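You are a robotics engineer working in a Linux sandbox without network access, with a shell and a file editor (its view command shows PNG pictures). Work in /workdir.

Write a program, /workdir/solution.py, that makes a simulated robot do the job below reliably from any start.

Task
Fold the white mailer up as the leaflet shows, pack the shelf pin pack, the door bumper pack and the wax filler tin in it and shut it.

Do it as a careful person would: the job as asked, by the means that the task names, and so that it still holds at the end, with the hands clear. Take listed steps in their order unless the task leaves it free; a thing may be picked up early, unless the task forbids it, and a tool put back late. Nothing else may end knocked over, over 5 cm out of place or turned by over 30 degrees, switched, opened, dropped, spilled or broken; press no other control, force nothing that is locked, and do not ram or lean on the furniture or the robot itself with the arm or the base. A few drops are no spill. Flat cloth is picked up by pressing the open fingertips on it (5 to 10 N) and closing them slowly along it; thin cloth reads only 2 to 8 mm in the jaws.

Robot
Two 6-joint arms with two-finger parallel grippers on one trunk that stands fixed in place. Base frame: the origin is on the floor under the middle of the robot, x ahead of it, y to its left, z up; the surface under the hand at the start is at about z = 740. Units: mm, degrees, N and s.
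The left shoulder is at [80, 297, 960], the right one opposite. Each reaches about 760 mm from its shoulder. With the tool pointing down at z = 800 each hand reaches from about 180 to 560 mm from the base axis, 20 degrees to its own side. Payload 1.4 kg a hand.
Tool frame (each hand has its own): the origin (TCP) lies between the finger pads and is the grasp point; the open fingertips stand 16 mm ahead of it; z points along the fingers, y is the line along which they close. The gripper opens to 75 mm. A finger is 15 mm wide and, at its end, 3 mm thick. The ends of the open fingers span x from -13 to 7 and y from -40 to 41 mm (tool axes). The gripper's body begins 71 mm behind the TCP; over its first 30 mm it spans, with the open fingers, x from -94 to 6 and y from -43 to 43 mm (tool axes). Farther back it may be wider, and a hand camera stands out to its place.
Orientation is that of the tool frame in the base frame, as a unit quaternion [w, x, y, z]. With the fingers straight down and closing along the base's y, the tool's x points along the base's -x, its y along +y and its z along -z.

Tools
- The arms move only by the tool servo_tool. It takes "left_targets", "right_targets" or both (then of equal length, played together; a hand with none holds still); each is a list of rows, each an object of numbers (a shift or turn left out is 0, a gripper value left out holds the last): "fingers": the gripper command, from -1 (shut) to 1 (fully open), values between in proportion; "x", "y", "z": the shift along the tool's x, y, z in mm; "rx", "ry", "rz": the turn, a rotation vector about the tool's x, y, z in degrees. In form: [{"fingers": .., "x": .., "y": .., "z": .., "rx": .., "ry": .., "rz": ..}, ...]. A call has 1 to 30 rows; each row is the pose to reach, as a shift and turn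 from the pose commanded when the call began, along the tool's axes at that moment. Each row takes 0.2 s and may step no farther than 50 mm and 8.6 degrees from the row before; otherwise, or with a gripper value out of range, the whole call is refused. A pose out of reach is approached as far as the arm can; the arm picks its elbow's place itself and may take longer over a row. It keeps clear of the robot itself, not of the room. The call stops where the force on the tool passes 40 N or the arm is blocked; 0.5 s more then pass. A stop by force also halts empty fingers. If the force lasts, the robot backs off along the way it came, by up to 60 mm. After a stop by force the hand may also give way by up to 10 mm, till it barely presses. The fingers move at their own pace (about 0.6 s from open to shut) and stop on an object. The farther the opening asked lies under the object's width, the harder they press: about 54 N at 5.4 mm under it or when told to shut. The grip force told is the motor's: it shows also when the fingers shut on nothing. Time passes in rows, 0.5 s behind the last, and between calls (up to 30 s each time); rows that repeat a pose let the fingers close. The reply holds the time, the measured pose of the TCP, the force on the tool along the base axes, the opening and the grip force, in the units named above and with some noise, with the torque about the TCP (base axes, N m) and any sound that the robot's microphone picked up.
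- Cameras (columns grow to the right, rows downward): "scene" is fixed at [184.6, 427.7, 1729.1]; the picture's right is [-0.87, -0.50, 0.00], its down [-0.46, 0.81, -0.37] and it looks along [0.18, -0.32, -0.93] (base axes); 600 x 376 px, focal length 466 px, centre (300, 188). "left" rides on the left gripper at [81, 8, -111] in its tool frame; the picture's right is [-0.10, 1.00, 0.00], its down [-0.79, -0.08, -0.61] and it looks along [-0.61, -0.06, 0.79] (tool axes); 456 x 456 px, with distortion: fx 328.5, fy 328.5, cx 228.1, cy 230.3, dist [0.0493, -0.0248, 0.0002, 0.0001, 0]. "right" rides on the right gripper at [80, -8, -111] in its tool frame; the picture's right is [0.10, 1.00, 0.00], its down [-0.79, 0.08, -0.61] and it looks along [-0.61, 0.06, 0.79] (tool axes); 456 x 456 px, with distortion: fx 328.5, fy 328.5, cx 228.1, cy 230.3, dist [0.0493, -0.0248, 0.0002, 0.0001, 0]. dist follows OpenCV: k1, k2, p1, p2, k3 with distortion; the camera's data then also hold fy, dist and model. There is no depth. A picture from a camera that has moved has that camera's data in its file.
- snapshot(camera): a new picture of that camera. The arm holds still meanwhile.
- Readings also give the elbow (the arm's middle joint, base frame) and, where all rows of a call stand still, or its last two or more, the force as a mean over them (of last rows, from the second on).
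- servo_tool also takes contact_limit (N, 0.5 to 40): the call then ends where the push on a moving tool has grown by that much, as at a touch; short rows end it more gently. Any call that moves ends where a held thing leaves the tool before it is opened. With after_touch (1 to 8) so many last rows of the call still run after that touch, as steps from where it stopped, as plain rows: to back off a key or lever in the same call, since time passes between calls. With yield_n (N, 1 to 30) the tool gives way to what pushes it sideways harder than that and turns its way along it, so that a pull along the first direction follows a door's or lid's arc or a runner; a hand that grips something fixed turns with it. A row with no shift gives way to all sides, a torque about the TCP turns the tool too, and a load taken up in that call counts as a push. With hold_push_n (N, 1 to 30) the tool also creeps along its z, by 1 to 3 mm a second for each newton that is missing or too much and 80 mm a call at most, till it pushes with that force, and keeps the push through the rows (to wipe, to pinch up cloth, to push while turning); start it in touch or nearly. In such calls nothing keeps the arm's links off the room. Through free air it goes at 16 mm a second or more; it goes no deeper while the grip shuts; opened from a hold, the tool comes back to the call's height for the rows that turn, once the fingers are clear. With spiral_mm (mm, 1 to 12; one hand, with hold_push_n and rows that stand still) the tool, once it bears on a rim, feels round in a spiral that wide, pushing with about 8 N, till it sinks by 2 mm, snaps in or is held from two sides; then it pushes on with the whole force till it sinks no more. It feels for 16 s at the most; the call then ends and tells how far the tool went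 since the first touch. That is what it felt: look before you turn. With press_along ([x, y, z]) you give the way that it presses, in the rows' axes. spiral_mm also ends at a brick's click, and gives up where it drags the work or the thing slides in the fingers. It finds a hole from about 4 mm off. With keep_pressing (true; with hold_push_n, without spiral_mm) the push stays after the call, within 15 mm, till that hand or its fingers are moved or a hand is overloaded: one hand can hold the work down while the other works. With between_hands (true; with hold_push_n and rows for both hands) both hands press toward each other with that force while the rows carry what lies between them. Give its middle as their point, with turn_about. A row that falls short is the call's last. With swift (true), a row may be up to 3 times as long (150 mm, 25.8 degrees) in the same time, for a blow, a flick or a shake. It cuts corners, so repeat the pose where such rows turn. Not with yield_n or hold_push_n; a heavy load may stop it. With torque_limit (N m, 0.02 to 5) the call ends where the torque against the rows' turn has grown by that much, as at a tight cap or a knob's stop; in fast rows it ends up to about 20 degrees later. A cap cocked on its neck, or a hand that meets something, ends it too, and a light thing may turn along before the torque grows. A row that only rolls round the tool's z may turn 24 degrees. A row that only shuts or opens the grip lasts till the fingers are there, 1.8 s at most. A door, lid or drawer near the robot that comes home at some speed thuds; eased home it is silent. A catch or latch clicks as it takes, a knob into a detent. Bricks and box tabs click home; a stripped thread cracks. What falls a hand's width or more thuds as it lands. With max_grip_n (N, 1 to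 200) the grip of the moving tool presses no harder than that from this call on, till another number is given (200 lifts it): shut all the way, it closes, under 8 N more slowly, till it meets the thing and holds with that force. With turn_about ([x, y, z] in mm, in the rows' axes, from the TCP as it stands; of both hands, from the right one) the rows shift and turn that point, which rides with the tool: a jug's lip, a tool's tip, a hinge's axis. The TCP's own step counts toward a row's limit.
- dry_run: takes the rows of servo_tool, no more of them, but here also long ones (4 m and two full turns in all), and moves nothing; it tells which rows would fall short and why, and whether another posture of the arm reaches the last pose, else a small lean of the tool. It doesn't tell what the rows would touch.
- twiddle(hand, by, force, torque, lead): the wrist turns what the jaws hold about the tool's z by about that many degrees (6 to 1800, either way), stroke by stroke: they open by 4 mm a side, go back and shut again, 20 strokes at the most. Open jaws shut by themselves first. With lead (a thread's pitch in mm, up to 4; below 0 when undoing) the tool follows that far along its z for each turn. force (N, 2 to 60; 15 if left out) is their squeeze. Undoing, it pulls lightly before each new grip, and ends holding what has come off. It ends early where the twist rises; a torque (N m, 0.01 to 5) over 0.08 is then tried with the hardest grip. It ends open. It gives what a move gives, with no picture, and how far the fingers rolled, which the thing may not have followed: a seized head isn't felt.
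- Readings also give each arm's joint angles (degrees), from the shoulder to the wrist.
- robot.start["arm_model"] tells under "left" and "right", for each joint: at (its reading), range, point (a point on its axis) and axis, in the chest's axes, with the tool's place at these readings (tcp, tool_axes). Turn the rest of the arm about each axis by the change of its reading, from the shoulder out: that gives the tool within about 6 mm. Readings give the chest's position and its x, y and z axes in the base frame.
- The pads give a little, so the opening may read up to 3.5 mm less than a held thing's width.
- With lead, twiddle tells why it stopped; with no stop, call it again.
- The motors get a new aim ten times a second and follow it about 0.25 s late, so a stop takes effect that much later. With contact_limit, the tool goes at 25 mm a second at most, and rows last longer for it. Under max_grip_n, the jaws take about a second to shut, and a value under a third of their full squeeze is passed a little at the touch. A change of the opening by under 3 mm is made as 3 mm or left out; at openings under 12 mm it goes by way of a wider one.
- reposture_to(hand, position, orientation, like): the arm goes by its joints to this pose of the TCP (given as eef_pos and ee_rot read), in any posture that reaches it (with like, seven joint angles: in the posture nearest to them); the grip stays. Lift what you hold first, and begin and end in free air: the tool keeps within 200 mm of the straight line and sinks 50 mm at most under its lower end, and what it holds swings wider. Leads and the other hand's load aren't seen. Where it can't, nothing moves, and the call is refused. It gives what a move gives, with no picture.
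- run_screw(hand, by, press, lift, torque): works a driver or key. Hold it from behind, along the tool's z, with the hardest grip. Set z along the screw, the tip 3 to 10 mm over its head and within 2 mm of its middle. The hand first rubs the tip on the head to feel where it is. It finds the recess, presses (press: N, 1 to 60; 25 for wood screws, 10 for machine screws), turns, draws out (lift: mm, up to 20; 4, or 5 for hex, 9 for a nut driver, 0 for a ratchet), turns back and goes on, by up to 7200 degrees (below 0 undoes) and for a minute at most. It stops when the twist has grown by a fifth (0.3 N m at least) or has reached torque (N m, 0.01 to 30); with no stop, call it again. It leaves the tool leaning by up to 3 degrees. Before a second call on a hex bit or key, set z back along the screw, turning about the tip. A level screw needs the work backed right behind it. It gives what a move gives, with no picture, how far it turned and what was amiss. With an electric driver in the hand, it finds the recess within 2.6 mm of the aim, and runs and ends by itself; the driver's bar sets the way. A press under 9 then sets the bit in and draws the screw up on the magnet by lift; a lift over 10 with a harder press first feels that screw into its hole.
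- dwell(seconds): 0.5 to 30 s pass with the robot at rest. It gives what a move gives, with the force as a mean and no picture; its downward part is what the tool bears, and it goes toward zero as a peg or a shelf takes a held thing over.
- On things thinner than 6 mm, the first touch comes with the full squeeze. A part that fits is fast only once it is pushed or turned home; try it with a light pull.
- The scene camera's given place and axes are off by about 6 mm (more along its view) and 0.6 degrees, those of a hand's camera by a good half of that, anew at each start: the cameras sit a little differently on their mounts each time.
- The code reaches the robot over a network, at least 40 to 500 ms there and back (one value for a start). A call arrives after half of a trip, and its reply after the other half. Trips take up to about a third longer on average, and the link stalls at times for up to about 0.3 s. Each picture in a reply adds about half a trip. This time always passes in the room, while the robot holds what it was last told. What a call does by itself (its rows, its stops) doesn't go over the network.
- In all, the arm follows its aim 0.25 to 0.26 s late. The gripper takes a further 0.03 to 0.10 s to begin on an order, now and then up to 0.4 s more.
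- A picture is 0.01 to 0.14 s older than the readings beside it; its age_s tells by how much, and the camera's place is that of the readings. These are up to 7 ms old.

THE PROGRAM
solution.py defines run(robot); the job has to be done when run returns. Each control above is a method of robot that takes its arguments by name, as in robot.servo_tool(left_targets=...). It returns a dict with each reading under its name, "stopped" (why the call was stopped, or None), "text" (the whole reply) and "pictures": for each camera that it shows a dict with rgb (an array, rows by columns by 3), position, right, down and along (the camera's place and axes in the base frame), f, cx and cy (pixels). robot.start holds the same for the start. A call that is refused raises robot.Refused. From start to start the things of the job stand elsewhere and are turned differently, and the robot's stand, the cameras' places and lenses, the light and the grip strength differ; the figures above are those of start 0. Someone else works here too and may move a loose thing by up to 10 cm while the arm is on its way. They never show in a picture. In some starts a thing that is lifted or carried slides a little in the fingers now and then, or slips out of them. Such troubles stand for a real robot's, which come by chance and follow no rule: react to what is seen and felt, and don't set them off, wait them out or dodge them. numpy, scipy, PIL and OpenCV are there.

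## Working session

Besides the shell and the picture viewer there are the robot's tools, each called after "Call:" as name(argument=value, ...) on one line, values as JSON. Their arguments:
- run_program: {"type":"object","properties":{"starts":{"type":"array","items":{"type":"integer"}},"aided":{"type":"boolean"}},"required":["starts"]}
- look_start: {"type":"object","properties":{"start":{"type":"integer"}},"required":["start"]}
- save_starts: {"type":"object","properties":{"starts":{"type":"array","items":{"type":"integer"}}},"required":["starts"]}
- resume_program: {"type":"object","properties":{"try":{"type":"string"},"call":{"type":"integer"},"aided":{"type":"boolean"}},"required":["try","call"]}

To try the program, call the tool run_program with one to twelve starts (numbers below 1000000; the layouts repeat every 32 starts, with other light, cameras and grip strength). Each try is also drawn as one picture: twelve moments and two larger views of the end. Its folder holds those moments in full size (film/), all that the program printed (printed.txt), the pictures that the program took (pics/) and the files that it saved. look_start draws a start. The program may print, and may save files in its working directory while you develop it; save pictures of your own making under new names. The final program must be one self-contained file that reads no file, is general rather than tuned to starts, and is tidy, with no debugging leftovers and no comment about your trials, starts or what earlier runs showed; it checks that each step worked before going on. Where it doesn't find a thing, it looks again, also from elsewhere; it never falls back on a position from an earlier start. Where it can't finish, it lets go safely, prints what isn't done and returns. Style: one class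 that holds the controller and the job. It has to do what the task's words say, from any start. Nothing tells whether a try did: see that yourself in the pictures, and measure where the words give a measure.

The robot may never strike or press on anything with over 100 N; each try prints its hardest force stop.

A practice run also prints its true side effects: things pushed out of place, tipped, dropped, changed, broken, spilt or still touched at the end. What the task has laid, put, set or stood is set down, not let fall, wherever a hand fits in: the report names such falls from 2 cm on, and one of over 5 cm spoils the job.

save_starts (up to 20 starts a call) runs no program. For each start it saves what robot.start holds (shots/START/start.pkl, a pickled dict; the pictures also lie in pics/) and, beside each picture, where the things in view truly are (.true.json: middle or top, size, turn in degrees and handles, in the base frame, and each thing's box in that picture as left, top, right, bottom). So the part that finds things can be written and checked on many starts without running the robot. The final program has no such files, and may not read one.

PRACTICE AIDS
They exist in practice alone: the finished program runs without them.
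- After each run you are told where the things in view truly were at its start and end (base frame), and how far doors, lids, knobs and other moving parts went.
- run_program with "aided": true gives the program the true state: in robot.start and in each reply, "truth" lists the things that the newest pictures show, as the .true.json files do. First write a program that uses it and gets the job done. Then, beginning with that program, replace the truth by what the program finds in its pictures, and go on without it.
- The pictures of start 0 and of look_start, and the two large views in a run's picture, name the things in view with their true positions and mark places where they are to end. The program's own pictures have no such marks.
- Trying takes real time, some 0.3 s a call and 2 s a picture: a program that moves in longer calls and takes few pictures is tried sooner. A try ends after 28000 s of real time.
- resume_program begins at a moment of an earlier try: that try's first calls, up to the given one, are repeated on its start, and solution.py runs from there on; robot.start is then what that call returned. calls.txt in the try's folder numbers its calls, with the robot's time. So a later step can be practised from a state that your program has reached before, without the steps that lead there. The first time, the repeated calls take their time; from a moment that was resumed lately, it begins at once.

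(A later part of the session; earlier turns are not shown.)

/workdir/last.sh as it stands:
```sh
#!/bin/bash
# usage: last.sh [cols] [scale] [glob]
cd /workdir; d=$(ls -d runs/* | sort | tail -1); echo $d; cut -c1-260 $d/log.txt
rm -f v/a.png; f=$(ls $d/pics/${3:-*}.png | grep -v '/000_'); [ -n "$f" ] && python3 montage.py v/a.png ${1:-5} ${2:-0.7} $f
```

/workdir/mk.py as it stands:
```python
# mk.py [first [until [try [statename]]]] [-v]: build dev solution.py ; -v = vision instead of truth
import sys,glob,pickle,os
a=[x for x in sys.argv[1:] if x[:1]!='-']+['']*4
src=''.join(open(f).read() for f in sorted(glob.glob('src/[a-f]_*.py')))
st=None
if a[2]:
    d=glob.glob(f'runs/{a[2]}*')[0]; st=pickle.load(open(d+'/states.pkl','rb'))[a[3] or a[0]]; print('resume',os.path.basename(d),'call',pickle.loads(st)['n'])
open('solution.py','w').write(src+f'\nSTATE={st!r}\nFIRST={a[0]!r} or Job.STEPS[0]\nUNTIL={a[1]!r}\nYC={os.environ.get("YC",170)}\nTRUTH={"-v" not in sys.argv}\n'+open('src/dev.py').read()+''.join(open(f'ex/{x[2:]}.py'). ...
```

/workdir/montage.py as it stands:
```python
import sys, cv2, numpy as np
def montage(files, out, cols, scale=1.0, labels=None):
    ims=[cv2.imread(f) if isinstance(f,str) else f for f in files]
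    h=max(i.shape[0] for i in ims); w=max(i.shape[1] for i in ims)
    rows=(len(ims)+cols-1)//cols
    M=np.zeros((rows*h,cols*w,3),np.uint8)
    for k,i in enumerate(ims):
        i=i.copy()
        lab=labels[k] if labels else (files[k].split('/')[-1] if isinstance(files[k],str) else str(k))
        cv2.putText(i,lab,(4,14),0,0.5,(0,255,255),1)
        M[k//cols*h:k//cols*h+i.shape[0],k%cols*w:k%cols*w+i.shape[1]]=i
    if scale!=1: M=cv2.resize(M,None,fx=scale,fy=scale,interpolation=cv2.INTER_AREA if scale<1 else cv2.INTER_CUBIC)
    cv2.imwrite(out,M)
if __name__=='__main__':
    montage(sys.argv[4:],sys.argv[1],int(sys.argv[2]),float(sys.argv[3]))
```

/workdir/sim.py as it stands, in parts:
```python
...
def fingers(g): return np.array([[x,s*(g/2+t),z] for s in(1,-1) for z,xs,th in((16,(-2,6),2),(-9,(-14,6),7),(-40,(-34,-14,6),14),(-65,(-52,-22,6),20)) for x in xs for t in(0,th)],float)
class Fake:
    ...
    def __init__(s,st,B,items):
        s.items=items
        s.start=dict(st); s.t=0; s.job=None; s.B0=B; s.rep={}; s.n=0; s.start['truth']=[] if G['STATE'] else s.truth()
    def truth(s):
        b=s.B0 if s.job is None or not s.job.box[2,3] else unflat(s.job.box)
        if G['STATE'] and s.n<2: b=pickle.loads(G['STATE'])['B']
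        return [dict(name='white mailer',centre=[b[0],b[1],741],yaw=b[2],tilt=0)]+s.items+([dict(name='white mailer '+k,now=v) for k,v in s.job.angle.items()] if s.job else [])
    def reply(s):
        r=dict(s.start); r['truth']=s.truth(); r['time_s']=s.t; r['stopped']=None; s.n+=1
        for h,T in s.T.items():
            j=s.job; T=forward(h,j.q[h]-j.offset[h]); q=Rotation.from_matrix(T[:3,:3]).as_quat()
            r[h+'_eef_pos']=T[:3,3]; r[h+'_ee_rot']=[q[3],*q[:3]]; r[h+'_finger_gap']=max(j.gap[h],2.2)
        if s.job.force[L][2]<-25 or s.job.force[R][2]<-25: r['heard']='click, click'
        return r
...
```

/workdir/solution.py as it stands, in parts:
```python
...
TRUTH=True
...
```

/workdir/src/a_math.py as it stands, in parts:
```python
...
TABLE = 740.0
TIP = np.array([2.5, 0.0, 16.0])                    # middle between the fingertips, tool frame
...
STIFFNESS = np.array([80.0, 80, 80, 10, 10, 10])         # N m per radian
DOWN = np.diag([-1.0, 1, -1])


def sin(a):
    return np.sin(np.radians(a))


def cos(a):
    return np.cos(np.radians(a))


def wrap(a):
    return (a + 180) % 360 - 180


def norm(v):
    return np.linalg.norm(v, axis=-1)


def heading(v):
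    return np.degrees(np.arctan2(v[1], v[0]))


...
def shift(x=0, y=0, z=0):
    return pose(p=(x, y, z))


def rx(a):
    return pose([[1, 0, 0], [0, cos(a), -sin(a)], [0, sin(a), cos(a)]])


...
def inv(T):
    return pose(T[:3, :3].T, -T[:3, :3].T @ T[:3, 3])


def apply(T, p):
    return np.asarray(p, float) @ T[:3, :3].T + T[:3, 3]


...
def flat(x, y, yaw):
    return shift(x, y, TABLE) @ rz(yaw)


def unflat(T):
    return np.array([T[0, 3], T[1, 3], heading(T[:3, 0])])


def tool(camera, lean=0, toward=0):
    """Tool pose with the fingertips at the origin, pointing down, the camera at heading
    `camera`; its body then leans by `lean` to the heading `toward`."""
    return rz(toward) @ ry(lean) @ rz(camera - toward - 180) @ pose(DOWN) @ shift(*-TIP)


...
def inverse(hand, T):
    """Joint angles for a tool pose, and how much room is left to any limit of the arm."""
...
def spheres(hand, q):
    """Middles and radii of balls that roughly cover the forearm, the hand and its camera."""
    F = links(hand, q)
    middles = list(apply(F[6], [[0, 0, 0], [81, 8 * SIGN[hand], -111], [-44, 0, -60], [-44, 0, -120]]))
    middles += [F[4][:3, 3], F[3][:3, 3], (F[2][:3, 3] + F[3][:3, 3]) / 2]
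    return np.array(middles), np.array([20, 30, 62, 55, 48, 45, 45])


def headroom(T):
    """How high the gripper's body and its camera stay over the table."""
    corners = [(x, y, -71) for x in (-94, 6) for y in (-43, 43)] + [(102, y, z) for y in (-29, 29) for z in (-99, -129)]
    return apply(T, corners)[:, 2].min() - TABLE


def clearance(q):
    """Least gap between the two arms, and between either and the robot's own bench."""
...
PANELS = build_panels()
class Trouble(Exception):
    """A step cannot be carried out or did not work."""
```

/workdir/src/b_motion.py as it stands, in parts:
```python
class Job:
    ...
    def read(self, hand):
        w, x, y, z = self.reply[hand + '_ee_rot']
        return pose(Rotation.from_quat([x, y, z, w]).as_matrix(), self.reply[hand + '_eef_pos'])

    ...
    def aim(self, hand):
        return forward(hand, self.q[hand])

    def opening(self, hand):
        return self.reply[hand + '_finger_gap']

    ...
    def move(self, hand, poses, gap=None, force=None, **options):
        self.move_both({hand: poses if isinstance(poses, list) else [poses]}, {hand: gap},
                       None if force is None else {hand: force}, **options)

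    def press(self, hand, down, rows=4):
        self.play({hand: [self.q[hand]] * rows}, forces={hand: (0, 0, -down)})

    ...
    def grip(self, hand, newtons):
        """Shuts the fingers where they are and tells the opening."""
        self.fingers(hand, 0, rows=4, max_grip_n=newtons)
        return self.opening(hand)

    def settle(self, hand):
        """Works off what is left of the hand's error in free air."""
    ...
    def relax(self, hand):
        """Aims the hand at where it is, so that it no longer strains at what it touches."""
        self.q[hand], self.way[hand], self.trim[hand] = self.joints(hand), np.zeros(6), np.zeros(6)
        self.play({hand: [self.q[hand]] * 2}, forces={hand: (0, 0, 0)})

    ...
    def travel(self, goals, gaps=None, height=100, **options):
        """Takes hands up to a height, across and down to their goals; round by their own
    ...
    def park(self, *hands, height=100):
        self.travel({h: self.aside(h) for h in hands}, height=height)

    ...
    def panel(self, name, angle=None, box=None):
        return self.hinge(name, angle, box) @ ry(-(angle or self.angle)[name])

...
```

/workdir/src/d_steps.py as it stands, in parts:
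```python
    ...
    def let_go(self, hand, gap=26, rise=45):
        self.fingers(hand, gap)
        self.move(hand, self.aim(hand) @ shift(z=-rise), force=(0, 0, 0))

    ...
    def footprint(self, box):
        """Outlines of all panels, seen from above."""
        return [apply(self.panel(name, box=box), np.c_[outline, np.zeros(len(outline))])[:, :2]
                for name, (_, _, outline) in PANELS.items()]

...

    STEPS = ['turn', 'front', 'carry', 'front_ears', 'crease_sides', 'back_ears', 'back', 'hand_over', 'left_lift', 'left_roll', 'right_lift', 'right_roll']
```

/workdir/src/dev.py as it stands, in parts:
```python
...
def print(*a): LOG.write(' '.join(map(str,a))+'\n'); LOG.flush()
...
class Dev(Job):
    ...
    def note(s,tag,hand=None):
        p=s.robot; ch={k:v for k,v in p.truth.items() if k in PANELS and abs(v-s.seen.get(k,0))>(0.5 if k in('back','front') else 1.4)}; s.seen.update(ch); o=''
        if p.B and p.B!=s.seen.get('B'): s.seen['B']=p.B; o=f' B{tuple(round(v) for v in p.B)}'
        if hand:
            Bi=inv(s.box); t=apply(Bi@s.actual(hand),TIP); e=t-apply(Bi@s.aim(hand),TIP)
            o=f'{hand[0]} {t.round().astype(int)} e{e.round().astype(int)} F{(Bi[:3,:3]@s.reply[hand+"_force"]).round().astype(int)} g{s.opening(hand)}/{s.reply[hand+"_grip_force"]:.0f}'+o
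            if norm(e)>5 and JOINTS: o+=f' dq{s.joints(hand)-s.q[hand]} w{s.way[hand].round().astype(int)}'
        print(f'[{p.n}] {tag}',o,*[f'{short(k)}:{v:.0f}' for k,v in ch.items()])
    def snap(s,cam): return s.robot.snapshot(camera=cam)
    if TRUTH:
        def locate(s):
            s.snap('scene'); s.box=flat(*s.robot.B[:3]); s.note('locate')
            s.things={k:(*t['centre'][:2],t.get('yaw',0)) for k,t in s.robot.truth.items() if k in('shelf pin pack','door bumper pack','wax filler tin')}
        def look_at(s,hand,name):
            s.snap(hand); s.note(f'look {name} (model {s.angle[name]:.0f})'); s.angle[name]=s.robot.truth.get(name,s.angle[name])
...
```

View /workdir/v/a.png

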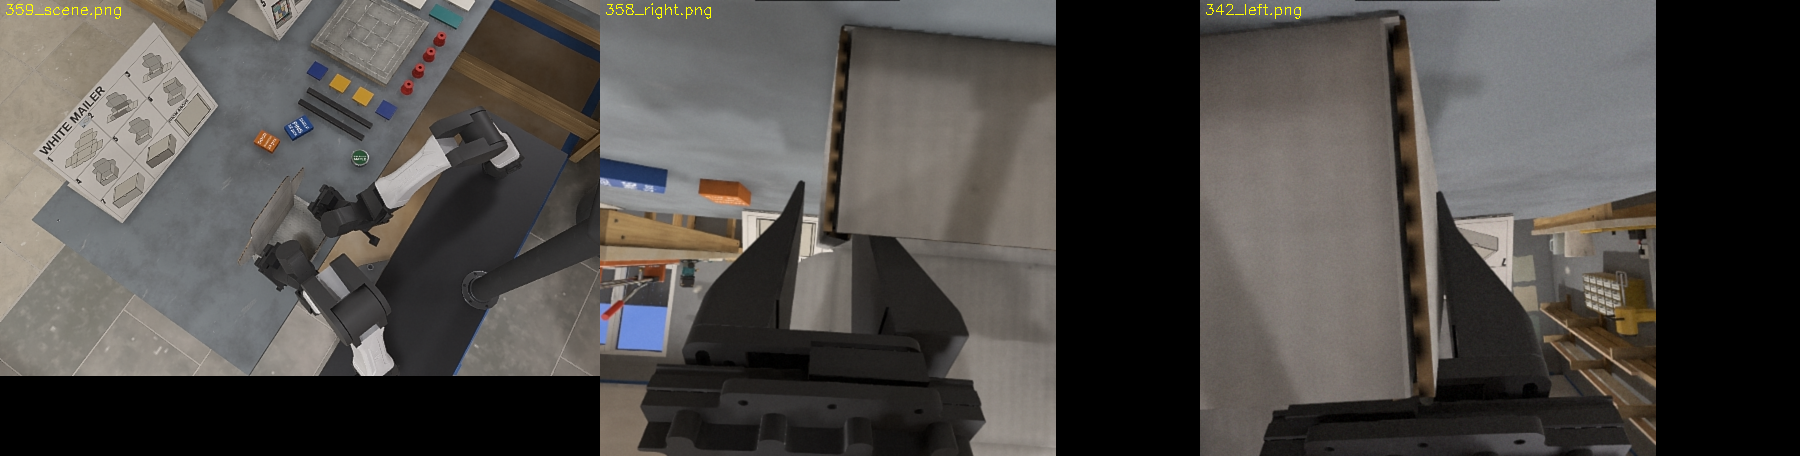

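```bash
cd /workdir; cat > t11.py <<'E'
exec(open('src/a_math.py').read())
import json,glob
np.set_printoptions(precision=0,suppress=True,linewidth=200)
def ok(T,h=R):
    q,r=inverse(h,T); return min(r,clearance({h:q})-4,headroom(T)-10)
print('placements')
for xc in (385,410):
  for yc in (60,90,120):
    B=flat(xc,yc,-90); o=[]
    for x,y,cam,lam in((-40,8,-90,30),(24,-18,-90,27),(30,-18,0,0),(30,-18,0,20),(30,-18,0,35),(36,32,-90,36)):
        T=B@shift(x,y,8)@tool(cam,lam,cam); o.append(min(ok(T),ok(shift(z=85)@T)))
    print(xc,yc,np.array(o))
print('max distance by heading offset and lean')
for lam in(0,15,30,40,50,58):
    o=[]
    for off in(0,20,40,60,75,90,110):
        d=300
        while d<800:
            T=shift(60+d*cos(25),-300+d*sin(25),TABLE+5)@tool(205+off,lam,205+off)
            if min(inverse(R,T)[1],inverse(R,shift(z=40)@T)[1])<4: break
            d+=4
        o.append(d)
    print(lam,o,round(headroom(T)))
N=('shelf pin pack','door bumper pack','wax filler tin')
for s in range(32):
    th={t['name']:t for g in glob.glob(f'shots/{s}/pics/*.true.json') for t in json.load(open(g))['things']}
    o=''
    for n in N:
        if n not in th: o+=' ?'; continue
        x,y,_=th[n]['centre']; yaw=th[n]['yaw']
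        hs=range(0,360,15) if 'tin' in n else [yaw+90,yaw-90]+([yaw,yaw+180] if 'bump' in n else [])
        ls=[l for l in range(-10,60,5) if any(min(ok(T),ok(shift(z=40)@T))>3 for h in hs for T in[shift(x,y,TABLE+5)@tool(h,l,h)])]
        o+=f' | {x:.0f},{y:.0f} d{np.hypot(x-60,y+300):.0f} {(ls[0],ls[-1]) if ls else "NONE"}'
    print(s,o)
E
python3 t11.py
```

```text
placements
385 60 [27. 40. 16. 45. 35. 33.]
385 90 [14. 40.  5. 38. 35. 33.]
385 120 [ 1. 31. -7. 28. 35. 33.]
410 60 [20. 48.  9. 39. 35. 33.]
410 90 [ 8. 36. -3. 30. 35. 33.]
410 120 [ -5.  24. -14.  19.  35.  29.]
max distance by heading offset and lean
0 [476, 480, 488, 500, 508, 520, 536] 92
15 [544, 544, 540, 532, 528, 524, 516] 88
30 [612, 608, 592, 564, 540, 516, 300] 55
40 [656, 648, 624, 584, 548, 508, 300] 29
50 [696, 684, 656, 604, 552, 300, 300] 3
58 [300, 712, 676, 616, 552, 300, 300] -18
0  | 338,-136 d323 (-10, 30) | 306,1 d389 (-10, 45) | 428,-44 d448 (-10, 45)
1  | 639,-49 d631 NONE | 555,-133 d522 (-5, 45) | 351,-133 d336 (-10, 45)
2  | 647,-148 d606 NONE | 521,-132 d491 (-10, 45) | 406,-170 d370 (-10, 45)
3  | 434,-118 d416 (-10, 45) | 235,-15 d334 (-10, 40) | 268,-110 d282 (-10, 45)
4  | 502,-16 d525 (15, 45) | 634,-28 d635 (40, 45) | 381,-123 d367 (-10, 45)
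5  | 336,-6 d403 (-10, 45) | 561,-108 d537 (-10, 45) | 290,-115 d295 (-10, 45)
6  | 405,-57 d422 (-10, 45) | 619,-42 d616 (40, 45) | 307,-12 d379 (-10, 45)
7  | 424,-130 d402 (-10, 45) | 589,-86 d571 (25, 45) | 267,-66 d312 (-10, 45)
8  | 578,-115 d550 (20, 45) | 357,-129 d343 (-10, 45) | 366,-211 d319 (-10, 45)
9  | 548,-201 d498 (-10, 45) | 669,-42 d661 (45, 45) | 645,-194 d595 (30, 45)
10  | 619,-182 d571 (25, 45) | 500,-169 d459 (-10, 45) | 375,-257 d318 (-10, 45)
11  | 522,-171 d480 (0, 45) | 425,-126 d404 (-10, 45) | 296,-186 d262 (-10, 45)
12  | 484,-104 d467 (0, 45) | 611,-32 d613 (35, 45) | 359,-113 d353 (-10, 45)
13  | 454,-191 d409 (-10, 45) | 672,-137 d633 (40, 45) | 756,-98 d725 NONE
14  | 367,-90 d372 (-10, 45) | 626,-73 d610 (40, 45) | 469,-40 d485 (-10, 45)
15  | 570,-86 d553 (20, 45) | 680,-159 d636 (45, 45) | 383,-91 d385 (-10, 45)
16  | 467,-141 d437 (-10, 45) | 654,-86 d631 (35, 45) | 633,-196 d582 (25, 45)
17  | 515,-158 d477 (0, 45) | 647,-22 d650 (40, 45) | 412,-134 d389 (-10, 45)
18  | 561,-162 d520 (10, 45) | 611,-77 d594 (30, 45) | 370,-177 d334 (-10, 45)
19  | 673,-225 d618 NONE | 581,-214 d528 (15, 45) | 438,-181 d396 (-10, 45)
20  | 578,-256 d520 (10, 45) | 556,-160 d515 (-10, 45) | 365,-166 d333 (-10, 45)
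21  | 372,-35 d409 (-10, 45) | 633,1 d647 (45, 45) | 584,-85 d566 (20, 45)
22  | 437,-78 d438 (-10, 45) | 349,-131 d335 (-10, 45) | 672,-63 d656 (45, 45)
23  | 340,-174 d307 (-10, 35) | 541,-128 d511 (-10, 45) | 458,-142 d428 (-10, 45)
24  | 498,-143 d465 (0, 45) | 499,-223 d446 (-10, 45) | 347,-154 d322 (-10, 45)
25  | 579,-210 d527 (-10, 45) | 691,-38 d683 NONE | 398,-149 d370 (-10, 45)
26  | 597,-18 d607 NONE | 563,-112 d537 (15, 45) | 439,-119 d420 (-10, 45)
27  | 458,-64 d463 (-10, 45) | 559,-52 d557 (20, 45) | 337,-95 d345 (-10, 45)
28  | 497,-212 d446 (-10, 45) | 647,-149 d606 (35, 45) | 355,-234 d302 (-10, 45)
29  | 681,-37 d674 NONE | 489,47 d552 (20, 45) ?
30  | 410,-210 d361 (-10, 45) | 581,-145 d544 (15, 45) | 260,-222 d215 (-10, 45)
31  | 431,-122 d411 (-10, 45) | 585,-14 d598 (30, 45) | 311,-108 d316 (-10, 45)
```

```bash
cd /workdir; cat > t12.py <<'E'
exec(open('src/a_math.py').read())
import json,glob,collections
for lam in(40,50,56,62,68,74,80):
    o=[]
    for off in(0,40,70,90,110,-110):
        d=500
        while d<800:
            T=shift(60+d*cos(15),-300+d*sin(15),TABLE+18)@tool(195+off,lam,195)
            if min(inverse(R,T)[1],inverse(R,shift(z=15)@T)[1])<2: break
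            d+=4
        o.append((d,round(headroom(T))))
    print(lam,o)
S=collections.defaultdict(list)
for s in range(32):
    for g in glob.glob(f'shots/{s}/pics/*.true.json'):
        for t in json.load(open(g))['things']:
            if 'mailer' not in t['name'] and 'foot_top_z' in t: S[t['name']].append((t['foot_top_z'][1]-740,t['centre'][1],t['size']))
for k,v in S.items(): print(k,len(v),max(a for a,_,_ in v),'ymax',max(b for _,b,_ in v),v[0][2])
E
python3 t12.py
```

```text
40 [(660, 42), (668, 45), (684, 58), (696, 57), (708, 37), (708, 37)]
50 [(700, 16), (708, 19), (720, 42), (728, 41), (736, 18), (736, 18)]
56 [(720, 0), (724, 4), (736, 32), (740, 31), (748, 6), (748, 6)]
62 [(736, -16), (740, -12), (748, 18), (752, 21), (756, -6), (756, -6)]
68 [(752, -31), (752, -27), (756, 4), (760, 11), (760, -17), (760, -17)]
74 [(760, -46), (760, -41), (760, -9), (500, 1), (500, -29), (500, -29)]
80 [(500, -60), (500, -55), (500, -22), (500, -9), (500, -39), (500, -39)]
shelf pin pack 96 18.0 ymax -6.0 [45.0, 70.0, 18.0]
door bumper pack 96 17.0 ymax 47.0 [42.0, 60.0, 17.0]
wax filler tin 93 18.0 ymax -12.0 [48.0, 48.0, 18.0]
black liner 75 14.0 ymax -185.0 [215.0, 15.0, 14.0]
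blue square tile 48 10.0 ymax -250.0 [47.0, 47.0, 10.0]
yellow square tile 48 10.0 ymax -250.0 [47.0, 47.0, 10.0]
spin cap 66 31.0 ymax -345.0 [36.0, 36.0, 31.0]
setting board 15 53.0 ymax -495.0 [260.0, 260.0, 53.0]
teal oblong tile 3 10.0 ymax -635.0 [97.0, 47.0, 10.0]
```

```bash
cd /workdir; python3 - <<'E'
s=open('src/d_steps.py').read()
i=s.index("    STEPS = [")
open('src/d_steps.py','w').write(s[:i])
s=open('src/a_math.py').read()
s=s.replace("DOWN = np.diag([-1.0, 1, -1])\n","""DOWN = np.diag([-1.0, 1, -1])
PINS, BUMPERS, TIN = 'shelf pin pack', 'door bumper pack', 'wax filler tin'
SIZES = {PINS: (45, 70, 18), BUMPERS: (42, 60, 17), TIN: (48, 48, 18)}
BERTHS = {PINS: (-42, 4, -90, (22, 30), 9),         # place in the box, the hand's heading there, how far it may
          BUMPERS: (28, -21, 0, (18, 36), -10),     # lean that way, and its tilt away from the nearest wall
          TIN: (38, 29, -90, (36, 36), -3)}
""")
open('src/a_math.py','w').write(s)
E
cat > src/e_pack.py <<'E'
    # ---------------------------------------------------------------- packing

    @staticmethod
    def clasp(x, y, way, lean, tilt=0):
        """Tool pose that holds a thing on the table at (x, y) and leans to the heading `way`."""
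        return flat(x, y, way) @ shift(z=5 + abs(tilt) * 0.4) @ rx(tilt) @ shift(-lean / 8) @ tool(0, lean)

    def gate(self):
        """A pose beside the box from which the right hand gets both into it and round its lid."""
        return shift(z=110) @ self.clasp(self.box[0, 3], self.box[1, 3] - 270, 195, 30)

    def fits(self, T):
        """Whether the right hand gets from the gate down to a pose without touching the mailer."""
        (low, room), (high, more) = inverse(R, T), inverse(R, shift(z=60) @ T)
        if min(room, more) < 4 or clearance({**self.q, R: low}) < 8:
            return False
        balls = [spheres(R, q) for q in [low, *np.linspace(high, inverse(R, self.gate())[0], 8)]]
        middles, radii = np.vstack([p for p, _ in balls]), np.hstack([r + 8 for _, r in balls])
        for name, (_, _, outline) in PANELS.items():
            frame = self.panel(name)
            p = apply(inv(frame), middles)
            beyond = np.maximum(0, np.maximum(np.min(outline, 0) - p[:, :2], p[:, :2] - np.max(outline, 0)))
            if frame[2, 2] < 0.99 and (np.hypot(norm(beyond), p[:, 2]) < radii).any():
                return False
        return True

    def clasps(self, name):
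        """The (heading, lean) with which the right hand can take a thing, the easiest first."""
        x, y, yaw = self.things[name]
        home = heading([60 - x, -300 - y])
        ways = home + np.arange(-80, 81, 20) if name == TIN else (yaw + 90, yaw - 90)
        options = [(way, lean) for way in ways for lean in range(0, 37, 6) if self.fits(self.clasp(x, y, way, lean))]
        return sorted(options, key=lambda option: abs(wrap(option[0] - home)) + abs(option[1] - 27))

    def holds(self, name):
        return abs(self.opening(R) - SIZES[name][0]) < 8

    def pick(self, name, way, lean):
        """Takes a thing from the table to the gate; tells whether it arrived."""
        T = self.clasp(*self.things[name][:2], way, lean)
        self.travel({R: shift(z=60) @ T}, {R: 75}, height=60)
        turned = self.things[name][2]
        self.spot(name)
        x, y, yaw = self.things[name]
        T = self.clasp(x, y, way + (wrap(2 * (yaw - turned)) / 2 if name != TIN else 0), lean)
        if not self.fits(T):
            return False
        self.move(R, shift(z=24) @ T, gap=SIZES[name][0] + 24)
        self.settle(R)
        self.move(R, T, step=8, wait=1)
        self.grip(R, 18)
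        self.note('gripped', R)
        self.move(R, shift(z=60) @ T, step=15)
        if self.holds(name):
            self.move(R, self.gate(), by_joints=True, step=24)
        return self.holds(name)

    def put(self, name, T, height):
        """Sets the held thing down from a height; tells whether it was still held then."""
        self.move(R, shift(z=height) @ T, by_joints=True, step=24)
        self.settle(R)
        if not self.holds(name):
            return False
        self.move(R, shift(z=10) @ T, step=14)
        self.move(R, T, step=4, wait=1)
        self.note('down', R)
        held = self.holds(name)
        self.fingers(R, SIZES[name][0] + 9, 3)
        self.move(R, shift(z=height) @ T, step=18)
        return held

    def free_spot(self, name):
        """The nearest place right of the mailer where a thing is out of the way and in reach."""
        outlines = [outline.astype(np.float32) for outline in self.footprint(self.box)]

        def merit(p):
            room = [norm(p - np.array(other[:2])) - 40 for key, other in self.things.items() if key != name]
            room += [-cv2.pointPolygonTest(outline, p, True) for outline in outlines]
            return min(*room, 50) - norm(p - np.array(self.things[name][:2])) / 100

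        return max([(float(x), -120.0) for x in range(int(max(self.near + 35, 330)), 540, 10)], key=merit)

    def fetch(self, name):
        """Brings a thing to a free spot, turned for an easy grip; draws it nearer with a
        fingertip if no grip reaches it."""
        spot, options = self.free_spot(name), self.clasps(name)
        if options:
            way, lean = options[0]
            if self.pick(name, way, lean):
                self.put(name, self.clasp(*spot, heading([60 - spot[0], -300 - spot[1]]), lean), 60)
            return
        start = np.array(self.things[name][:2])
        way = spot - start

        def at(share, rise=0):
            p = start + way * share + 8 * way / norm(way)
            back = np.array([60, -300]) - p
            lean = np.interp(norm(back), [450, 740], [20, 60])
            return shift(*p, TABLE + SIZES[name][2] + rise) @ tool(heading(back) + 85, lean, heading(back))

        self.travel({R: at(0, 14)}, {R: 0}, height=45, max_grip_n=20)
        self.move(R, at(0), step=5)
        self.press(R, 5)
        self.move(R, [at(share) for share in (0.25, 0.5, 0.75, 1)], step=14, wait=1)
        self.note('drawn', R)
        self.relax(R)
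        self.move(R, shift(z=50) @ self.aim(R))

    def pack(self, name):
        x, y, way, (least, most), tilt = BERTHS[name]
        for _ in range(8):
            self.move(R, self.gate(), by_joints=True, step=42, swing=8)
            self.locate()
            options = [option for option in self.clasps(name) if least - 6 <= option[1] <= most + 6]
            if not options:
                self.fetch(name)
                continue
            grasp = min(options, key=lambda option: abs(option[1] - np.clip(option[1], least, most)))
            self.note(f'{name} {grasp}')
            if self.pick(name, *grasp):
                T = shift(z=3.5) @ self.clasp(*apply(self.box, (x, y, 0))[:2], unflat(self.box)[2] + way,
                                              np.clip(grasp[1], least, most), tilt)
                if self.put(name, T, 95):
                    self.packed[name] = self.things.pop(name)
                    return
        raise Trouble(f'the {name} does not get into the mailer')

    def step_pack(self):
        self.packed = {}
        self.let_go(L, 24)
        self.park(L)
        self.travel({R: self.gate()})
        self.locate()
        for name in sorted(self.things, key=lambda name: self.things[name][0]):
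            self.pack(name)
            self.snap(R)
            self.report()
        self.move(R, self.gate(), by_joints=True, step=42, swing=8)

E
cat > src/f_lid.py <<'E'
    # ---------------------------------------------------------------- shutting

    STEPS = ['turn', 'front', 'carry', 'front_ears', 'crease_sides', 'back_ears', 'back', 'hand_over', 'left_lift', 'left_roll', 'right_lift', 'right_roll', 'pack']
E
python3 - <<'E'
s=open('/workdir/src/dev.py').read()
s=s.replace("""for k,t in s.robot.truth.items() if k in('shelf pin pack','door bumper pack','wax filler tin')}
""","""for k,t in s.robot.truth.items() if k in SIZES and k not in getattr(s,'packed',{})}
        def spot(s,name):
            s.snap(R); t=s.robot.truth[name]; s.things[name]=(*t['centre'][:2],t.get('yaw',0))
""")
s=s.replace("    def snap(s,cam)","""    def report(s):
        if TRUTH: print('   items',*[f"{k[:4]} {apply(inv(flat(*s.robot.B[:3])),t['centre']).round()} {wrap(t['yaw']-s.robot.B[2]):.0f} t{t['tilt']}" for k,t in s.robot.truth.items() if k in SIZES])
    def snap(s,cam)""")
open('/workdir/src/dev.py','w').write(s)
E
python3 mk.py pack '' 045 end; python3 sim.py
```

```text
resume 045_start18 call 308
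pack         clear 34; room 17; table 18; panel 4 (fingers:357 l left inner body);
  File pack:952 < step_pack:961 < run:1034
Trouble('the wax filler tin does not get into the mailer')
[380] last 
 calls 72 time 79
```

```bash
cd /workdir; python3 - <<'E'
s=open('sim.py').read()
s=s.replace("""        if s.job.force[L][2]<-25""","""        j=s.job; tip=apply(j.aim(R),TIP)
        if j.gap[R]>0: s.held=None
        elif s.held is None and (s.lastgap>0 or abs(tip[2]-TABLE-18)<1):
            for t in s.items:
                if norm(tip-t['centre'])<16: s.held=t; s.rel=inv(j.aim(R))@flat(*t['centre'][:2],t['yaw']); s.w=t['size'][0]-1 if s.lastgap>0 else 0
        if s.held and not s.w and not norm(j.force[R]) and s.pushed: s.held=None
        s.lastgap=j.gap[R]; s.pushed=norm(j.force[R])>0
        if s.held:
            r['right_finger_gap']=s.w; x,y,a=unflat(j.aim(R)@s.rel); s.held['centre']=[x,y,749] if s.w else [*tip[:2],749]; s.held['yaw']=a if s.w else s.held['yaw']
        if s.job.force[L][2]<-25""").replace("s.items=items","s.items=items; s.held=None; s.lastgap=0; s.pushed=False")
open('sim.py','w').write(s)
E
for n in 18 1 13 29 19 3; do python3 sim.py $n; grep -v locate /tmp/simlog.txt | cut -c1-60 | grep -E 'pack|tin|drawn' | tr '\n' ' '; echo; done
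```

```text
pack         clear 34; room 17; table 18; panel -0 (put:895 r tuck body);
  File solve:249 < between:333 < move_both:336 < move:350 < put:886 < pack:949 < step_pack:961 < run:1034
Trouble('the right hand cannot reach [387. 164. 863.]')
[340] last 
 calls 32 time 44
== pack [308] t=0 [317] wax filler tin (np.float64(-158.35809951000383), 36)  [332] shelf pin pack (246.0, 24)  
pack         clear 34; room 17; table 18; panel -0 (put:895 r tuck body);
  File pack:952 < step_pack:961 < run:1034
Trouble('the door bumper pack does not get into the mailer')
[395] last 
 calls 87 time 140
== pack [308] t=0 [317] wax filler tin (np.float64(-150.14921165267097), 36)  [336] drawn r [236 142  17] e[0 0 0] F[0 0 0] g2.2/0 [344] drawn r [236 142  17] e[0 0 0] F[0 0 0] g2.2/0 [352] drawn r [236 142  17] e[0 0 0] F[0 0 0] g2.2/0 [360] drawn r [236 142  17] e[0 0 0] F[0 0 0] g2.2/0 [368] drawn r [236 142  17] e[0 0 0] F[0 0 0] g2.2/0 [376] drawn r [236 142  17] e[0 0 0] F[0 0 0] g2.2/0 [384] drawn r [236 142  17] e[0 0 0] F[0 0 0] g2.2/0 [392] drawn r [236 142  17] e[0 0 0] F[0 0 0] g2.2/0   File pack:952 < step_pack:961 < run:1034 Trouble('the door bumper pack does not get into the mailer') 
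pack         clear 34; room 17; table 18; panel 4 (fingers:357 l left inner body);
  File solve:249 < between:333 < move_both:336 < move:350 < put:886 < pack:949 < step_pack:961 < run:1034
Trouble('the right hand cannot reach [387. 164. 863.]')
[325] last 
 calls 17 time 22
== pack [308] t=0 [317] shelf pin pack (149.0, 24)  
pack         clear 34; room 17; table 18; panel 4 (fingers:357 l left inner body);
  File pack:952 < step_pack:961 < run:1034
Trouble('the wax filler tin does not get into the mailer')
[380] last 
 calls 72 time 79
== pack [308] t=0 [317] wax filler tin (np.float64(-158.35809951000383), 36)  [325] wax filler tin (np.float64(-158.35809951000383), 36)  [333] wax filler tin (np.float64(-158.35809951000383), 36)  [341] wax filler tin (np.float64(-158.35809951000383), 36)  [349] wax filler tin (np.float64(-158.35809951000383), 36)  [357] wax filler tin (np.float64(-158.35809951000383), 36)  [365] wax filler tin (np.float64(-158.35809951000383), 36)  [373] wax filler tin (np.float64(-158.35809951000383), 36)    File pack:952 < step_pack:961 < run:1034 Trouble('the wax filler tin does not get into the mailer') 
pack         clear 34; room 17; table 18; panel -1 (put:886 r tuck body);
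  File solve:249 < between:333 < move_both:336 < move:350 < put:886 < pack:949 < step_pack:961 < run:1034
Trouble('the right hand cannot reach [387. 164. 863.]')
[363] last 
 calls 55 time 86
== pack [308] t=0 [317] wax filler tin (np.float64(-162.52522574374433), 36)  [332] door bumper pack (-133.0, 24)  [351] drawn r [235 143  18] e[0 0 0] F[1 0 1] g0/0 [355] shelf pin pack (-97.0, 24)  
pack         clear 9; room 17; table 18; panel -1 (put:886 r tuck body);
  File solve:249 < between:333 < move_both:336 < move:350 < put:886 < pack:949 < step_pack:961 < run:1034
Trouble('the right hand cannot reach [387. 164. 863.]')
[355] last 
 calls 47 time 70
== pack [308] t=0 [317] door bumper pack (266.0, 24)  [332] wax filler tin (np.float64(-117.58950184724091), 36)  [347] shelf pin pack (-165.0, 24)  
```

```bash
cd /workdir; python3 - <<'E'
s=open('sim.py').read()
s=s.replace("abs(tip[2]-TABLE-18)<1)","abs(tip[2]-TABLE-18)<1.5)")
open('sim.py','w').write(s)
s=open('src/a_math.py').read()
s=s.replace("(22, 30), 9), ","(22, 30), -9),").replace("(38, 29, -90, (36, 36), -3)","(36, 29, -90, (40, 40), 3)")
open('src/a_math.py','w').write(s)
s=open('src/e_pack.py').read()
s=s.replace("for name in sorted(self.things, key=lambda name: self.things[name][0]):","for name in SIZES:")
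a=s.index("    def free_spot"); b=s.index("    def fetch")
s=s[:a]+'''    def free_spot(self, name, sliding):
        """The nearest place right of the mailer where a thing is out of the way and in easy reach."""
        outlines = [outline.astype(np.float32) for outline in self.footprint(self.box)]
        start = np.array(self.things[name][:2])
        others = [other[:2] for key, other in self.things.items() if key != name]

        def merit(p):
            room = [norm(p - np.array(other)) - 35 for other in others]
            room += [norm(np.linspace(start, p, 12) - other).min() - 10 for other in others if sliding]
            room += [-cv2.pointPolygonTest(outline, p, True) for outline in outlines]
            return min(*room, 50) - norm(p - start) / 100

        spots = [(x, y) for x in np.arange(max(self.near + 35, 330), 570, 10.0) for y in (-125.0, -90.0)[:1 + sliding]]
        return max([p for p in spots if norm(p - np.array([60, -300])) < 530], key=merit)

'''+s[b:]
s=s.replace("""        spot, options = self.free_spot(name), self.clasps(name)
""","""        options = self.clasps(name)
        spot = self.free_spot(name, not options)
""")
open('src/e_pack.py','w').write(s)
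E
python3 mk.py pack '' 045 end; for n in $(seq 0 28) 30 31; do echo -n "$n: "; python3 sim.py $n | tr '\n' ' ' | cut -c13-230; grep -v locate /tmp/simlog.txt | grep -E 'drawn|down' | cut -d' ' -f2 | tr '\n' ' '; echo; done 2>&1 | paste - - | cut -c1-250
```

```text
resume 045_start18 call 308
0:  clear 22; room 8; table 18; panel -1 (put:886 r tuck body); ok calls 70 time 109 	down drawn down drawn down 
1:  clear 34; room 16; table 18; panel -1 (put:886 r tuck body);   File pack:957 < step_pack:966 < run:1039 Trouble('the door bumper pack does not get into the mailer') [403] last   calls 95 time 164 	drawn down drawn drawn drawn drawn drawn drawn dr
2:  clear 34; room 9; table 18; panel -1 (fetch:935 r right wing body); ok calls 62 time 101 	drawn down down down 
3:  clear 9; room 8; table 18; panel -1 (put:886 r tuck body); ok calls 54 time 83 	down down down 
4:  clear 34; room 8; table 18; panel -1 (put:886 r tuck body); ok calls 70 time 113 	drawn down drawn down down 
5:  clear 33; room 6 (pick:867 r3); table 18; panel -1 (put:886 r tuck body); ok calls 62 time 102 	drawn down down down 
6:  clear 34; room 8; table 18; panel -1 (put:886 r tuck body); ok calls 78 time 127 	drawn down drawn down drawn down 
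7:  clear 34; room 6; table 18; panel -1 (put:886 r tuck body);   File solve:249 < between:333 < move_both:336 < move:350 < put:886 < fetch:921 < pack:947 < step_pack:966 < run:1039 Trouble('the right hand cannot reach [ 	down drawn 
8:  clear 34; room 8; table 18; panel -1 (put:886 r tuck body); ok calls 54 time 81 	down down down 
9:  clear 34; room 8; table 18; panel -1 (put:886 r tuck body); ok calls 62 time 104 	down drawn down down 
10:  clear 34; room 4 (pick:867 r2); table 18; panel -1 (put:886 r tuck body); ok calls 54 time 82 	down down down 
11:  clear 14; room 8; table 18; panel -1 (put:886 r tuck body); ok calls 54 time 82 	down down down 
12:  clear 34; room 8; table 18; panel -1 (put:886 r tuck body); ok calls 62 time 98 	down drawn down down 
13:  clear 34; room 8; table 18; panel -1 (put:886 r tuck body); ok calls 70 time 116 	down drawn down drawn down 
14:  clear 34; room 8; table 18; panel -1 (put:886 r tuck body); ok calls 76 time 119 	down drawn down down down 
15:  clear 34; room 8; table 18; panel -1 (pack:943 r tuck body); ok calls 62 time 98 	down drawn down down 
16:  clear 34; room 8; table 18; panel -1 (put:886 r tuck body); ok calls 62 time 98 	down drawn down down 
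17:  clear 34; room 8; table 18; panel -1 (put:886 r tuck body); ok calls 62 time 96 	down drawn down down 
18:  clear 34; room 7; table 18; panel -1 (put:886 r tuck body); ok calls 54 time 83 	down down down 
19:  clear 34; room 8; table 18; panel -1 (put:886 r tuck body); ok calls 62 time 100 	drawn down down down 
20:  clear 34; room 8; table 18; panel -1 (put:886 r tuck body); ok calls 54 time 81 	down down down 
21:  clear 34; room 8; table 18; panel -1 (fetch:935 r right wing body); ok calls 70 time 116 	drawn down drawn down down 
22:  clear 34; room 6 (put:886 r3); table 18; panel -1 (put:886 r tuck body); ok calls 62 time 97 	down down drawn down 
23:  clear 25; room 8; table 18; panel -1 (put:886 r tuck body); ok calls 54 time 82 	down down down 
24:  clear 34; room 8; table 18; panel -1 (put:886 r tuck body); ok calls 54 time 79 	down down down 
25:  clear 34; room 7; table 18; panel -1 (put:886 r tuck body); ok calls 62 time 99 	down drawn down down 
26:  clear 34; room 8; table 18; panel -1 (fetch:932 r right wing body); ok calls 62 time 100 	drawn down down down 
27:  clear 34; room 5 (pick:867 r3); table 18; panel -1 (fetch:932 r right wing body);   File solve:249 < between:333 < move_both:336 < move:350 < put:886 < fetch:921 < pack:947 < step_pack:966 < run:1039 Trouble('the righ	down down drawn 
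28:  clear 31; room 6 (pick:867 r3); table 18; panel -1 (pack:943 r tuck body); ok calls 62 time 97 	down drawn down down 
30:  clear 33; room 8; table 18; panel -1 (put:886 r tuck body); ok calls 54 time 84 	down down down 
31:  clear 15; room 8; table 18; panel -1 (put:886 r tuck body); ok calls 54 time 85 	down down down 
```

```bash
cd /workdir; python3 - <<'E'
s=open('src/a_math.py').read()
s=s.replace("(-42, 4, -90, (22, 30), -9),","(-42, 0, -90, (28, 32), -9),")
open('src/a_math.py','w').write(s)
s=open('src/e_pack.py').read()
s=s.replace("def fits(self, T):","def fits(self, T, rise=55):").replace("inverse(R, shift(z=60) @ T)\n        if min(room, more) < 4 or","inverse(R, shift(z=rise) @ T)\n        if min(room, more) < 3 or headroom(T) < 18 or")
s=s.replace("z=60","z=55").replace("height=60","height=55").replace("lean), 60)","lean), 55)").replace("< 530]","< 485]")
a=s.index("        start = np.array(self.things[name][:2])\n        way = spot"); b=s.index("    def pack")
s=s[:a]+'''        start = np.array(self.things[name][:2])
        way, home = spot - start, heading((60, -300) - start)
        touch = shift(*start + 8 * way / norm(way), TABLE + SIZES[name][2])
        poses = (touch @ tool(home + aside + roll, lean, home + aside)
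                 for lean in (20, 32, 44, 52, 58, 63) for aside in (0, 20, 40) for roll in (0, 85, -85))
        T = next((T for T in poses if self.fits(T, 16) and self.fits(shift(*way) @ T, 16)), None)
        if T is None:
            raise Trouble(f'the {name} lies out of reach')
        self.travel({R: shift(z=16) @ T}, {R: 0}, height=SIZES[name][2] + 16, max_grip_n=20)
        self.move(R, T, step=5)
        self.press(R, 5)
        self.move(R, shift(*way) @ T, step=14, wait=1)
        self.note('drawn', R)
        self.relax(R)
        self.move(R, shift(z=40) @ self.aim(R))

'''+s[b:]
open('src/e_pack.py','w').write(s)
E
python3 mk.py pack '' 045 end; for n in $(seq 0 28) 30 31; do echo -n "$n: "; python3 sim.py $n | tr '\n' ' ' | cut -c13-230 | sed 's/calls.*//'; grep -v locate /tmp/simlog.txt | grep -E 'drawn|down' | cut -d' ' -f2 | tr '\n' ' '; echo; done 2>&1 | paste - - | cut -c1-250
```

```text
resume 045_start18 call 308
0:  clear 15; room 17; table 18; panel -1 (pack:942 r tuck body); ok 	down drawn down drawn down 
1:  clear 34; room 3 (fetch:931 r2); table 18; panel -1 (pack:942 r tuck body); ok 	drawn down drawn down down 
2:  clear 34; room 8; table 18; panel -1 (pack:942 r tuck body); ok 	drawn down down down 
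3:  clear 9; room 17; table 18; panel -1 (pack:942 r tuck body); ok 	down down down 
4:  clear 34; room 17; table 18; panel -1 (pack:942 r tuck body); ok 	drawn down drawn down down 
5:  clear 33; room 4 (pick:867 r3); table 18; panel -1 (pack:942 r tuck body); ok 	drawn down down down 
6:  clear 34; room 11; table 18; panel -1 (pack:942 r tuck body); ok 	drawn down drawn down drawn down 
7:  clear 30; room 6; table 18; panel -1 (pack:942 r tuck body); ok 	down drawn down down 
8:  clear 34; room 17; table 18; panel -1 (pack:942 r tuck body); ok 	down down down 
9:  clear 34; room 13; table 18; panel -1 (pack:942 r tuck body); ok 	down drawn down down 
10:  clear 34; room 17; table 18; panel -1 (pack:942 r tuck body); ok 	down down down 
11:  clear 14; room 13; table 18; panel -1 (pack:942 r tuck body); ok 	down down down 
12:  clear 34; room 12; table 18; panel -1 (pack:942 r tuck body); ok 	down drawn down down 
13:  clear 34; room 8; table 18; panel -1 (pack:942 r tuck body); ok 	down drawn down drawn down 
14:  clear 34; room 7; table 18; panel -1 (pack:942 r tuck body); ok 	down drawn down down down 
15:  clear 34; room 17; table 18; panel -1 (pack:942 r tuck body); ok 	down drawn down down 
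16:  clear 34; room 3 (fetch:931 r2); table 18; panel -1 (pack:942 r tuck body); ok 	down drawn down down 
17:  clear 34; room 17; table 18; panel -1 (pack:942 r tuck body); ok 	down drawn down down 
18:  clear 34; room 7; table 18; panel -1 (pack:942 r tuck body); ok 	down down down 
19:  clear 34; room 9; table 18; panel -1 (pack:942 r tuck body); ok 	drawn down down down 
20:  clear 34; room 17; table 18; panel -1 (pack:942 r tuck body); ok 	down down down 
21:  clear 34; room 13; table 18; panel -1 (pack:942 r tuck body); ok 	drawn down drawn down down 
22:  clear 34; room 9; table 18; panel -1 (pack:942 r tuck body); ok 	down down down drawn down 
23:  clear 18; room 17; table 18; panel -1 (pack:942 r tuck body); ok 	down down down 
24:  clear 34; room 17; table 18; panel -1 (pack:942 r tuck body); ok 	down down down 
25:  clear 34; room 10; table 18; panel -1 (pack:942 r tuck body); ok 	down drawn down down 
26:  clear 34; room 15; table 18; panel -1 (pack:942 r tuck body); ok 	drawn down down down 
27:  clear 34; room 13; table 18; panel -1 (pack:942 r tuck body); ok 	down down drawn down down 
28:  clear 31; room 8; table 18; panel -1 (pack:942 r tuck body); ok 	down drawn down down 
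30:  clear 33; room 17; table 18; panel -1 (pack:942 r tuck body); ok 	down down down 
31:  clear 15; room 14; table 18; panel -1 (pack:942 r tuck body); ok 	down down down 
```

```bash
cd /workdir; python3 - <<'E'
s=open('src/e_pack.py').read()
s=s.replace("""                if self.put(name, T, 95):
""","""                beside = shift(-25, -150, 95) @ T
                self.move(R, beside, by_joints=True, step=24)
                done = self.put(name, T, 95)
                self.snap(R)
                self.move(R, beside)
                if done:
""").replace("""            self.snap(R)
            self.report()""","""            self.report()""")
open('src/e_pack.py','w').write(s)
E
python3 mk.py pack '' 045 end; python3 sim.py; python3 sim.py 3
```

```text
resume 045_start18 call 308
pack         clear 34; room 7; table 18; panel 4 (fingers:357 l left inner body);
ok calls 60 time 91
pack         clear 9; room 17; table 18; panel 4 (fingers:357 l left inner body);
ok calls 60 time 92
```

Call:
resume_program(try="045_start18", call=308, aided=true)

```text
start 18: the program ran to its end; ended at 854 s after 95 calls; force stops 0; side effects: none; picture: runs/046_start18/film.png
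truly, at the start (base frame, mm): white mailer middle [444.0, 116.0, 741.0], turned -90.0 degrees; shelf pin pack middle [561.0, -162.0, 749.0], turned 156.0 degrees; white mailer inside top [448.0, 116.0, 743.0], turned -90.0 degrees; door bumper pack middle [611.0, -77.0, 748.0], turned -87.0 degrees; wax filler tin middle [370.0, -177.0, 749.0], turned -148.0 degrees; white mailer front wall middle [351.0, 116.0, 741.0], turned to 0.0 degrees (shut 90.0, open 0.0); white mailer left front ear middle [352.0, 234.0, 741.0], turned to -0.0 degrees (shut 90.0, open 0.0); white mailer right front ear middle [351.0, -1.0, 741.0], turned to -0.0 degrees (shut 90.0, open 0.0); white mailer right inner wall middle [443.0, -81.0, 741.0], turned to 0.0 degrees (shut 90.0, open 0.0); white mailer right wall top middle [443.0, -46.0, 741.0], turned to 0.0 degrees (shut 90.0, open 0.0); white mailer right outer wall middle [444.0, -10.0, 741.0], turned to 0.0 degrees (shut 90.0, open 0.0); white mailer left outer wall middle [445.0, 242.0, 741.0], turned to 0.0 degrees (shut 90.0, open 0.0); white mailer left wall top middle [445.0, 278.0, 741.0], turned to 0.0 degrees (shut 90.0, open 0.0); black liner middle [500.0, -235.0, 747.0], turned 0.0 degrees; white mailer left inner wall middle [446.0, 313.0, 741.0], turned to 0.0 degrees (shut 90.0, open 0.0); white mailer back wall middle [539.0, 115.0, 741.0], turned to -0.0 degrees (shut 90.0, open 0.0)
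truly, at the end (base frame, mm): white mailer middle [371.0, 120.0, 741.0], turned -89.0 degrees; shelf pin pack middle [372.0, 162.0, 752.0], turned 91.0 degrees; white mailer inside top [375.0, 120.0, 743.0], turned -89.0 degrees; door bumper pack middle [351.0, 93.0, 751.0], turned 1.0 degrees; wax filler tin middle [404.0, 82.0, 752.0], turned -176.0 degrees; white mailer right lid wing middle [437.0, 15.0, 867.0], turned to -0.1 degrees (shut 90.0, open 0.0); white mailer right wall top middle [372.0, 30.0, 807.0], turned to 80.1 degrees (shut 90.0, open 0.0); black liner middle [500.0, -235.0, 747.0], turned 0.0 degrees; white mailer right outer wall middle [372.0, 26.0, 774.0], turned to 89.6 degrees (shut 90.0, open 0.0); white mailer right inner wall middle [372.0, 34.0, 776.0], turned to 99.1 degrees (shut 90.0, open 0.0); black liner middle [500.0, -280.0, 747.0], turned 0.0 degrees; white mailer left lid wing middle [433.0, 227.0, 867.0], turned to 0.8 degrees (shut 90.0, open 0.0); yellow square tile middle [463.0, -350.0, 745.0], turned -90.0 degrees; white mailer left wall top middle [369.0, 210.0, 807.0], turned to 79.3 degrees (shut 90.0, open 0.0); white mailer lid middle [435.0, 121.0, 866.0], turned to -0.9 degrees (shut 90.0, open 0.0); white mailer left outer wall middle [369.0, 213.0, 774.0], turned to 89.7 degrees (shut 90.0, open 0.0)
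truly, parts that move: white mailer front wall turns from 90 (shut) to 0 (open) degrees: 0 at the start, 0 to 90 on the way, 89.7 at the end; white mailer left front ear turns from 90 (shut) to 0 (open) degrees: -0 at the start, -0 to 90.1 on the way, 89.6 at the end; white mailer right front ear turns from 90 (shut) to 0 (open) degrees: -0 at the start, -0 to 91.3 on the way, 89.6 at the end; white mailer right inner wall turns from 90 (shut) to 0 (open) degrees: 0 at the start, 0 to 138.1 on the way, 99.1 at the end; white mailer right wall top turns from 90 (shut) to 0 (open) degrees: 0 at the start, 0 to 80.7 on the way, 80.1 at the end; white mailer right outer wall turns from 90 (shut) to 0 (open) degrees: 0 at the start, 0 to 90.4 on the way, 89.6 at the end; white mailer left outer wall turns from 90 (shut) to 0 (open) degrees: 0 at the start, 0 to 90.4 on the way, 89.7 at the end; white mailer left wall top turns from 90 (shut) to 0 (open) degrees: 0 at the start, -0.4 to 80.4 on the way, 79.3 at the end
```

```bash
cd /workdir; ./last.sh 4 0.9 '3[1-9]*right'
```

```text
runs/046_start18
== pack [308] t=686
[315] locate  B(377, 124, -88, 0)
[317] locate 
[317] shelf pin pack (246.0, 30) 
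[321] locate 
[325] drawn r [253 112  16] e[ 2  2 -2] F[0 3 3] g0.0/0
[329] locate 
[329] shelf pin pack (247.0, 30) 
[336] gripped r [250 122   1] e[-2 -2 -4] F[1 0 3] g44.0/15
[344] down r [-41   6  13] e[1 2 1] F[ 0 -1  0] g44.0/15
   items shel [-41.   1.  12.] 179 t0 door [209. 227.   8.] 1 t0 wax  [301. -18.   9.] -60 t0
[350] locate 
[350] door bumper pack (-177.0, 30) 
[357] gripped r [213 228   0] e[ 4 -2 -5] F[ 2 -4  2] g41.1/15
[365] down r [ 28 -21  14] e[3 0 2] F[0 0 1] g41.1/15 B(377, 124, -88, 3) lid:-5
   items shel [-42.   2.  12.] -180 t0 door [ 27. -21.  11.] 90 t0 wax  [300.  -2.   9.] -58 t0
[371] locate  B(372, 123, -90, 0) lid:-1
[371] wax filler tin (np.float64(-158.35809951000383), 36) 
[378] gripped r [296  -1   3] e[-2 -3 -2] F[0 0 1] g47.0/16
  [379] !! stopped in row 4 (right hand): the held thing left the tool; the commanded pose is now the measured one 
[382] locate 
[382] wax filler tin (np.float64(-157.69379494509235), 36) 
[389] gripped r [292   2   3] e[-1 -2 -2] F[ 0  0 -1] g47.4/16
[397] down r [38 35 10] e[2 1 0] F[-1  0  0] g47.4/16
   items shel [-42.   2.  12.] -180 t0 door [ 27. -20.  11.] 90 t0 wax  [39. 32. 12.] -87 t0
== end [402] t=854
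[403] last  B(371, 120, -89, 0)
```

```bash
cd /workdir; ls runs/046_start18/pics/*.png | xargs -n1 basename | tr '\n' ' '; python3 montage.py v/a.png 4 0.9 $(ls runs/046_start18/pics/*right.png | tail -8)
```

```text
361_right.png 369_scene.png 371_scene.png 373_right.png 375_scene.png 383_scene.png 385_right.png 401_right.png 404_scene.png 406_right.png 422_right.png 426_scene.png 428_right.png 437_scene.png 439_right.png 455_right.png 458_scene.png 
```

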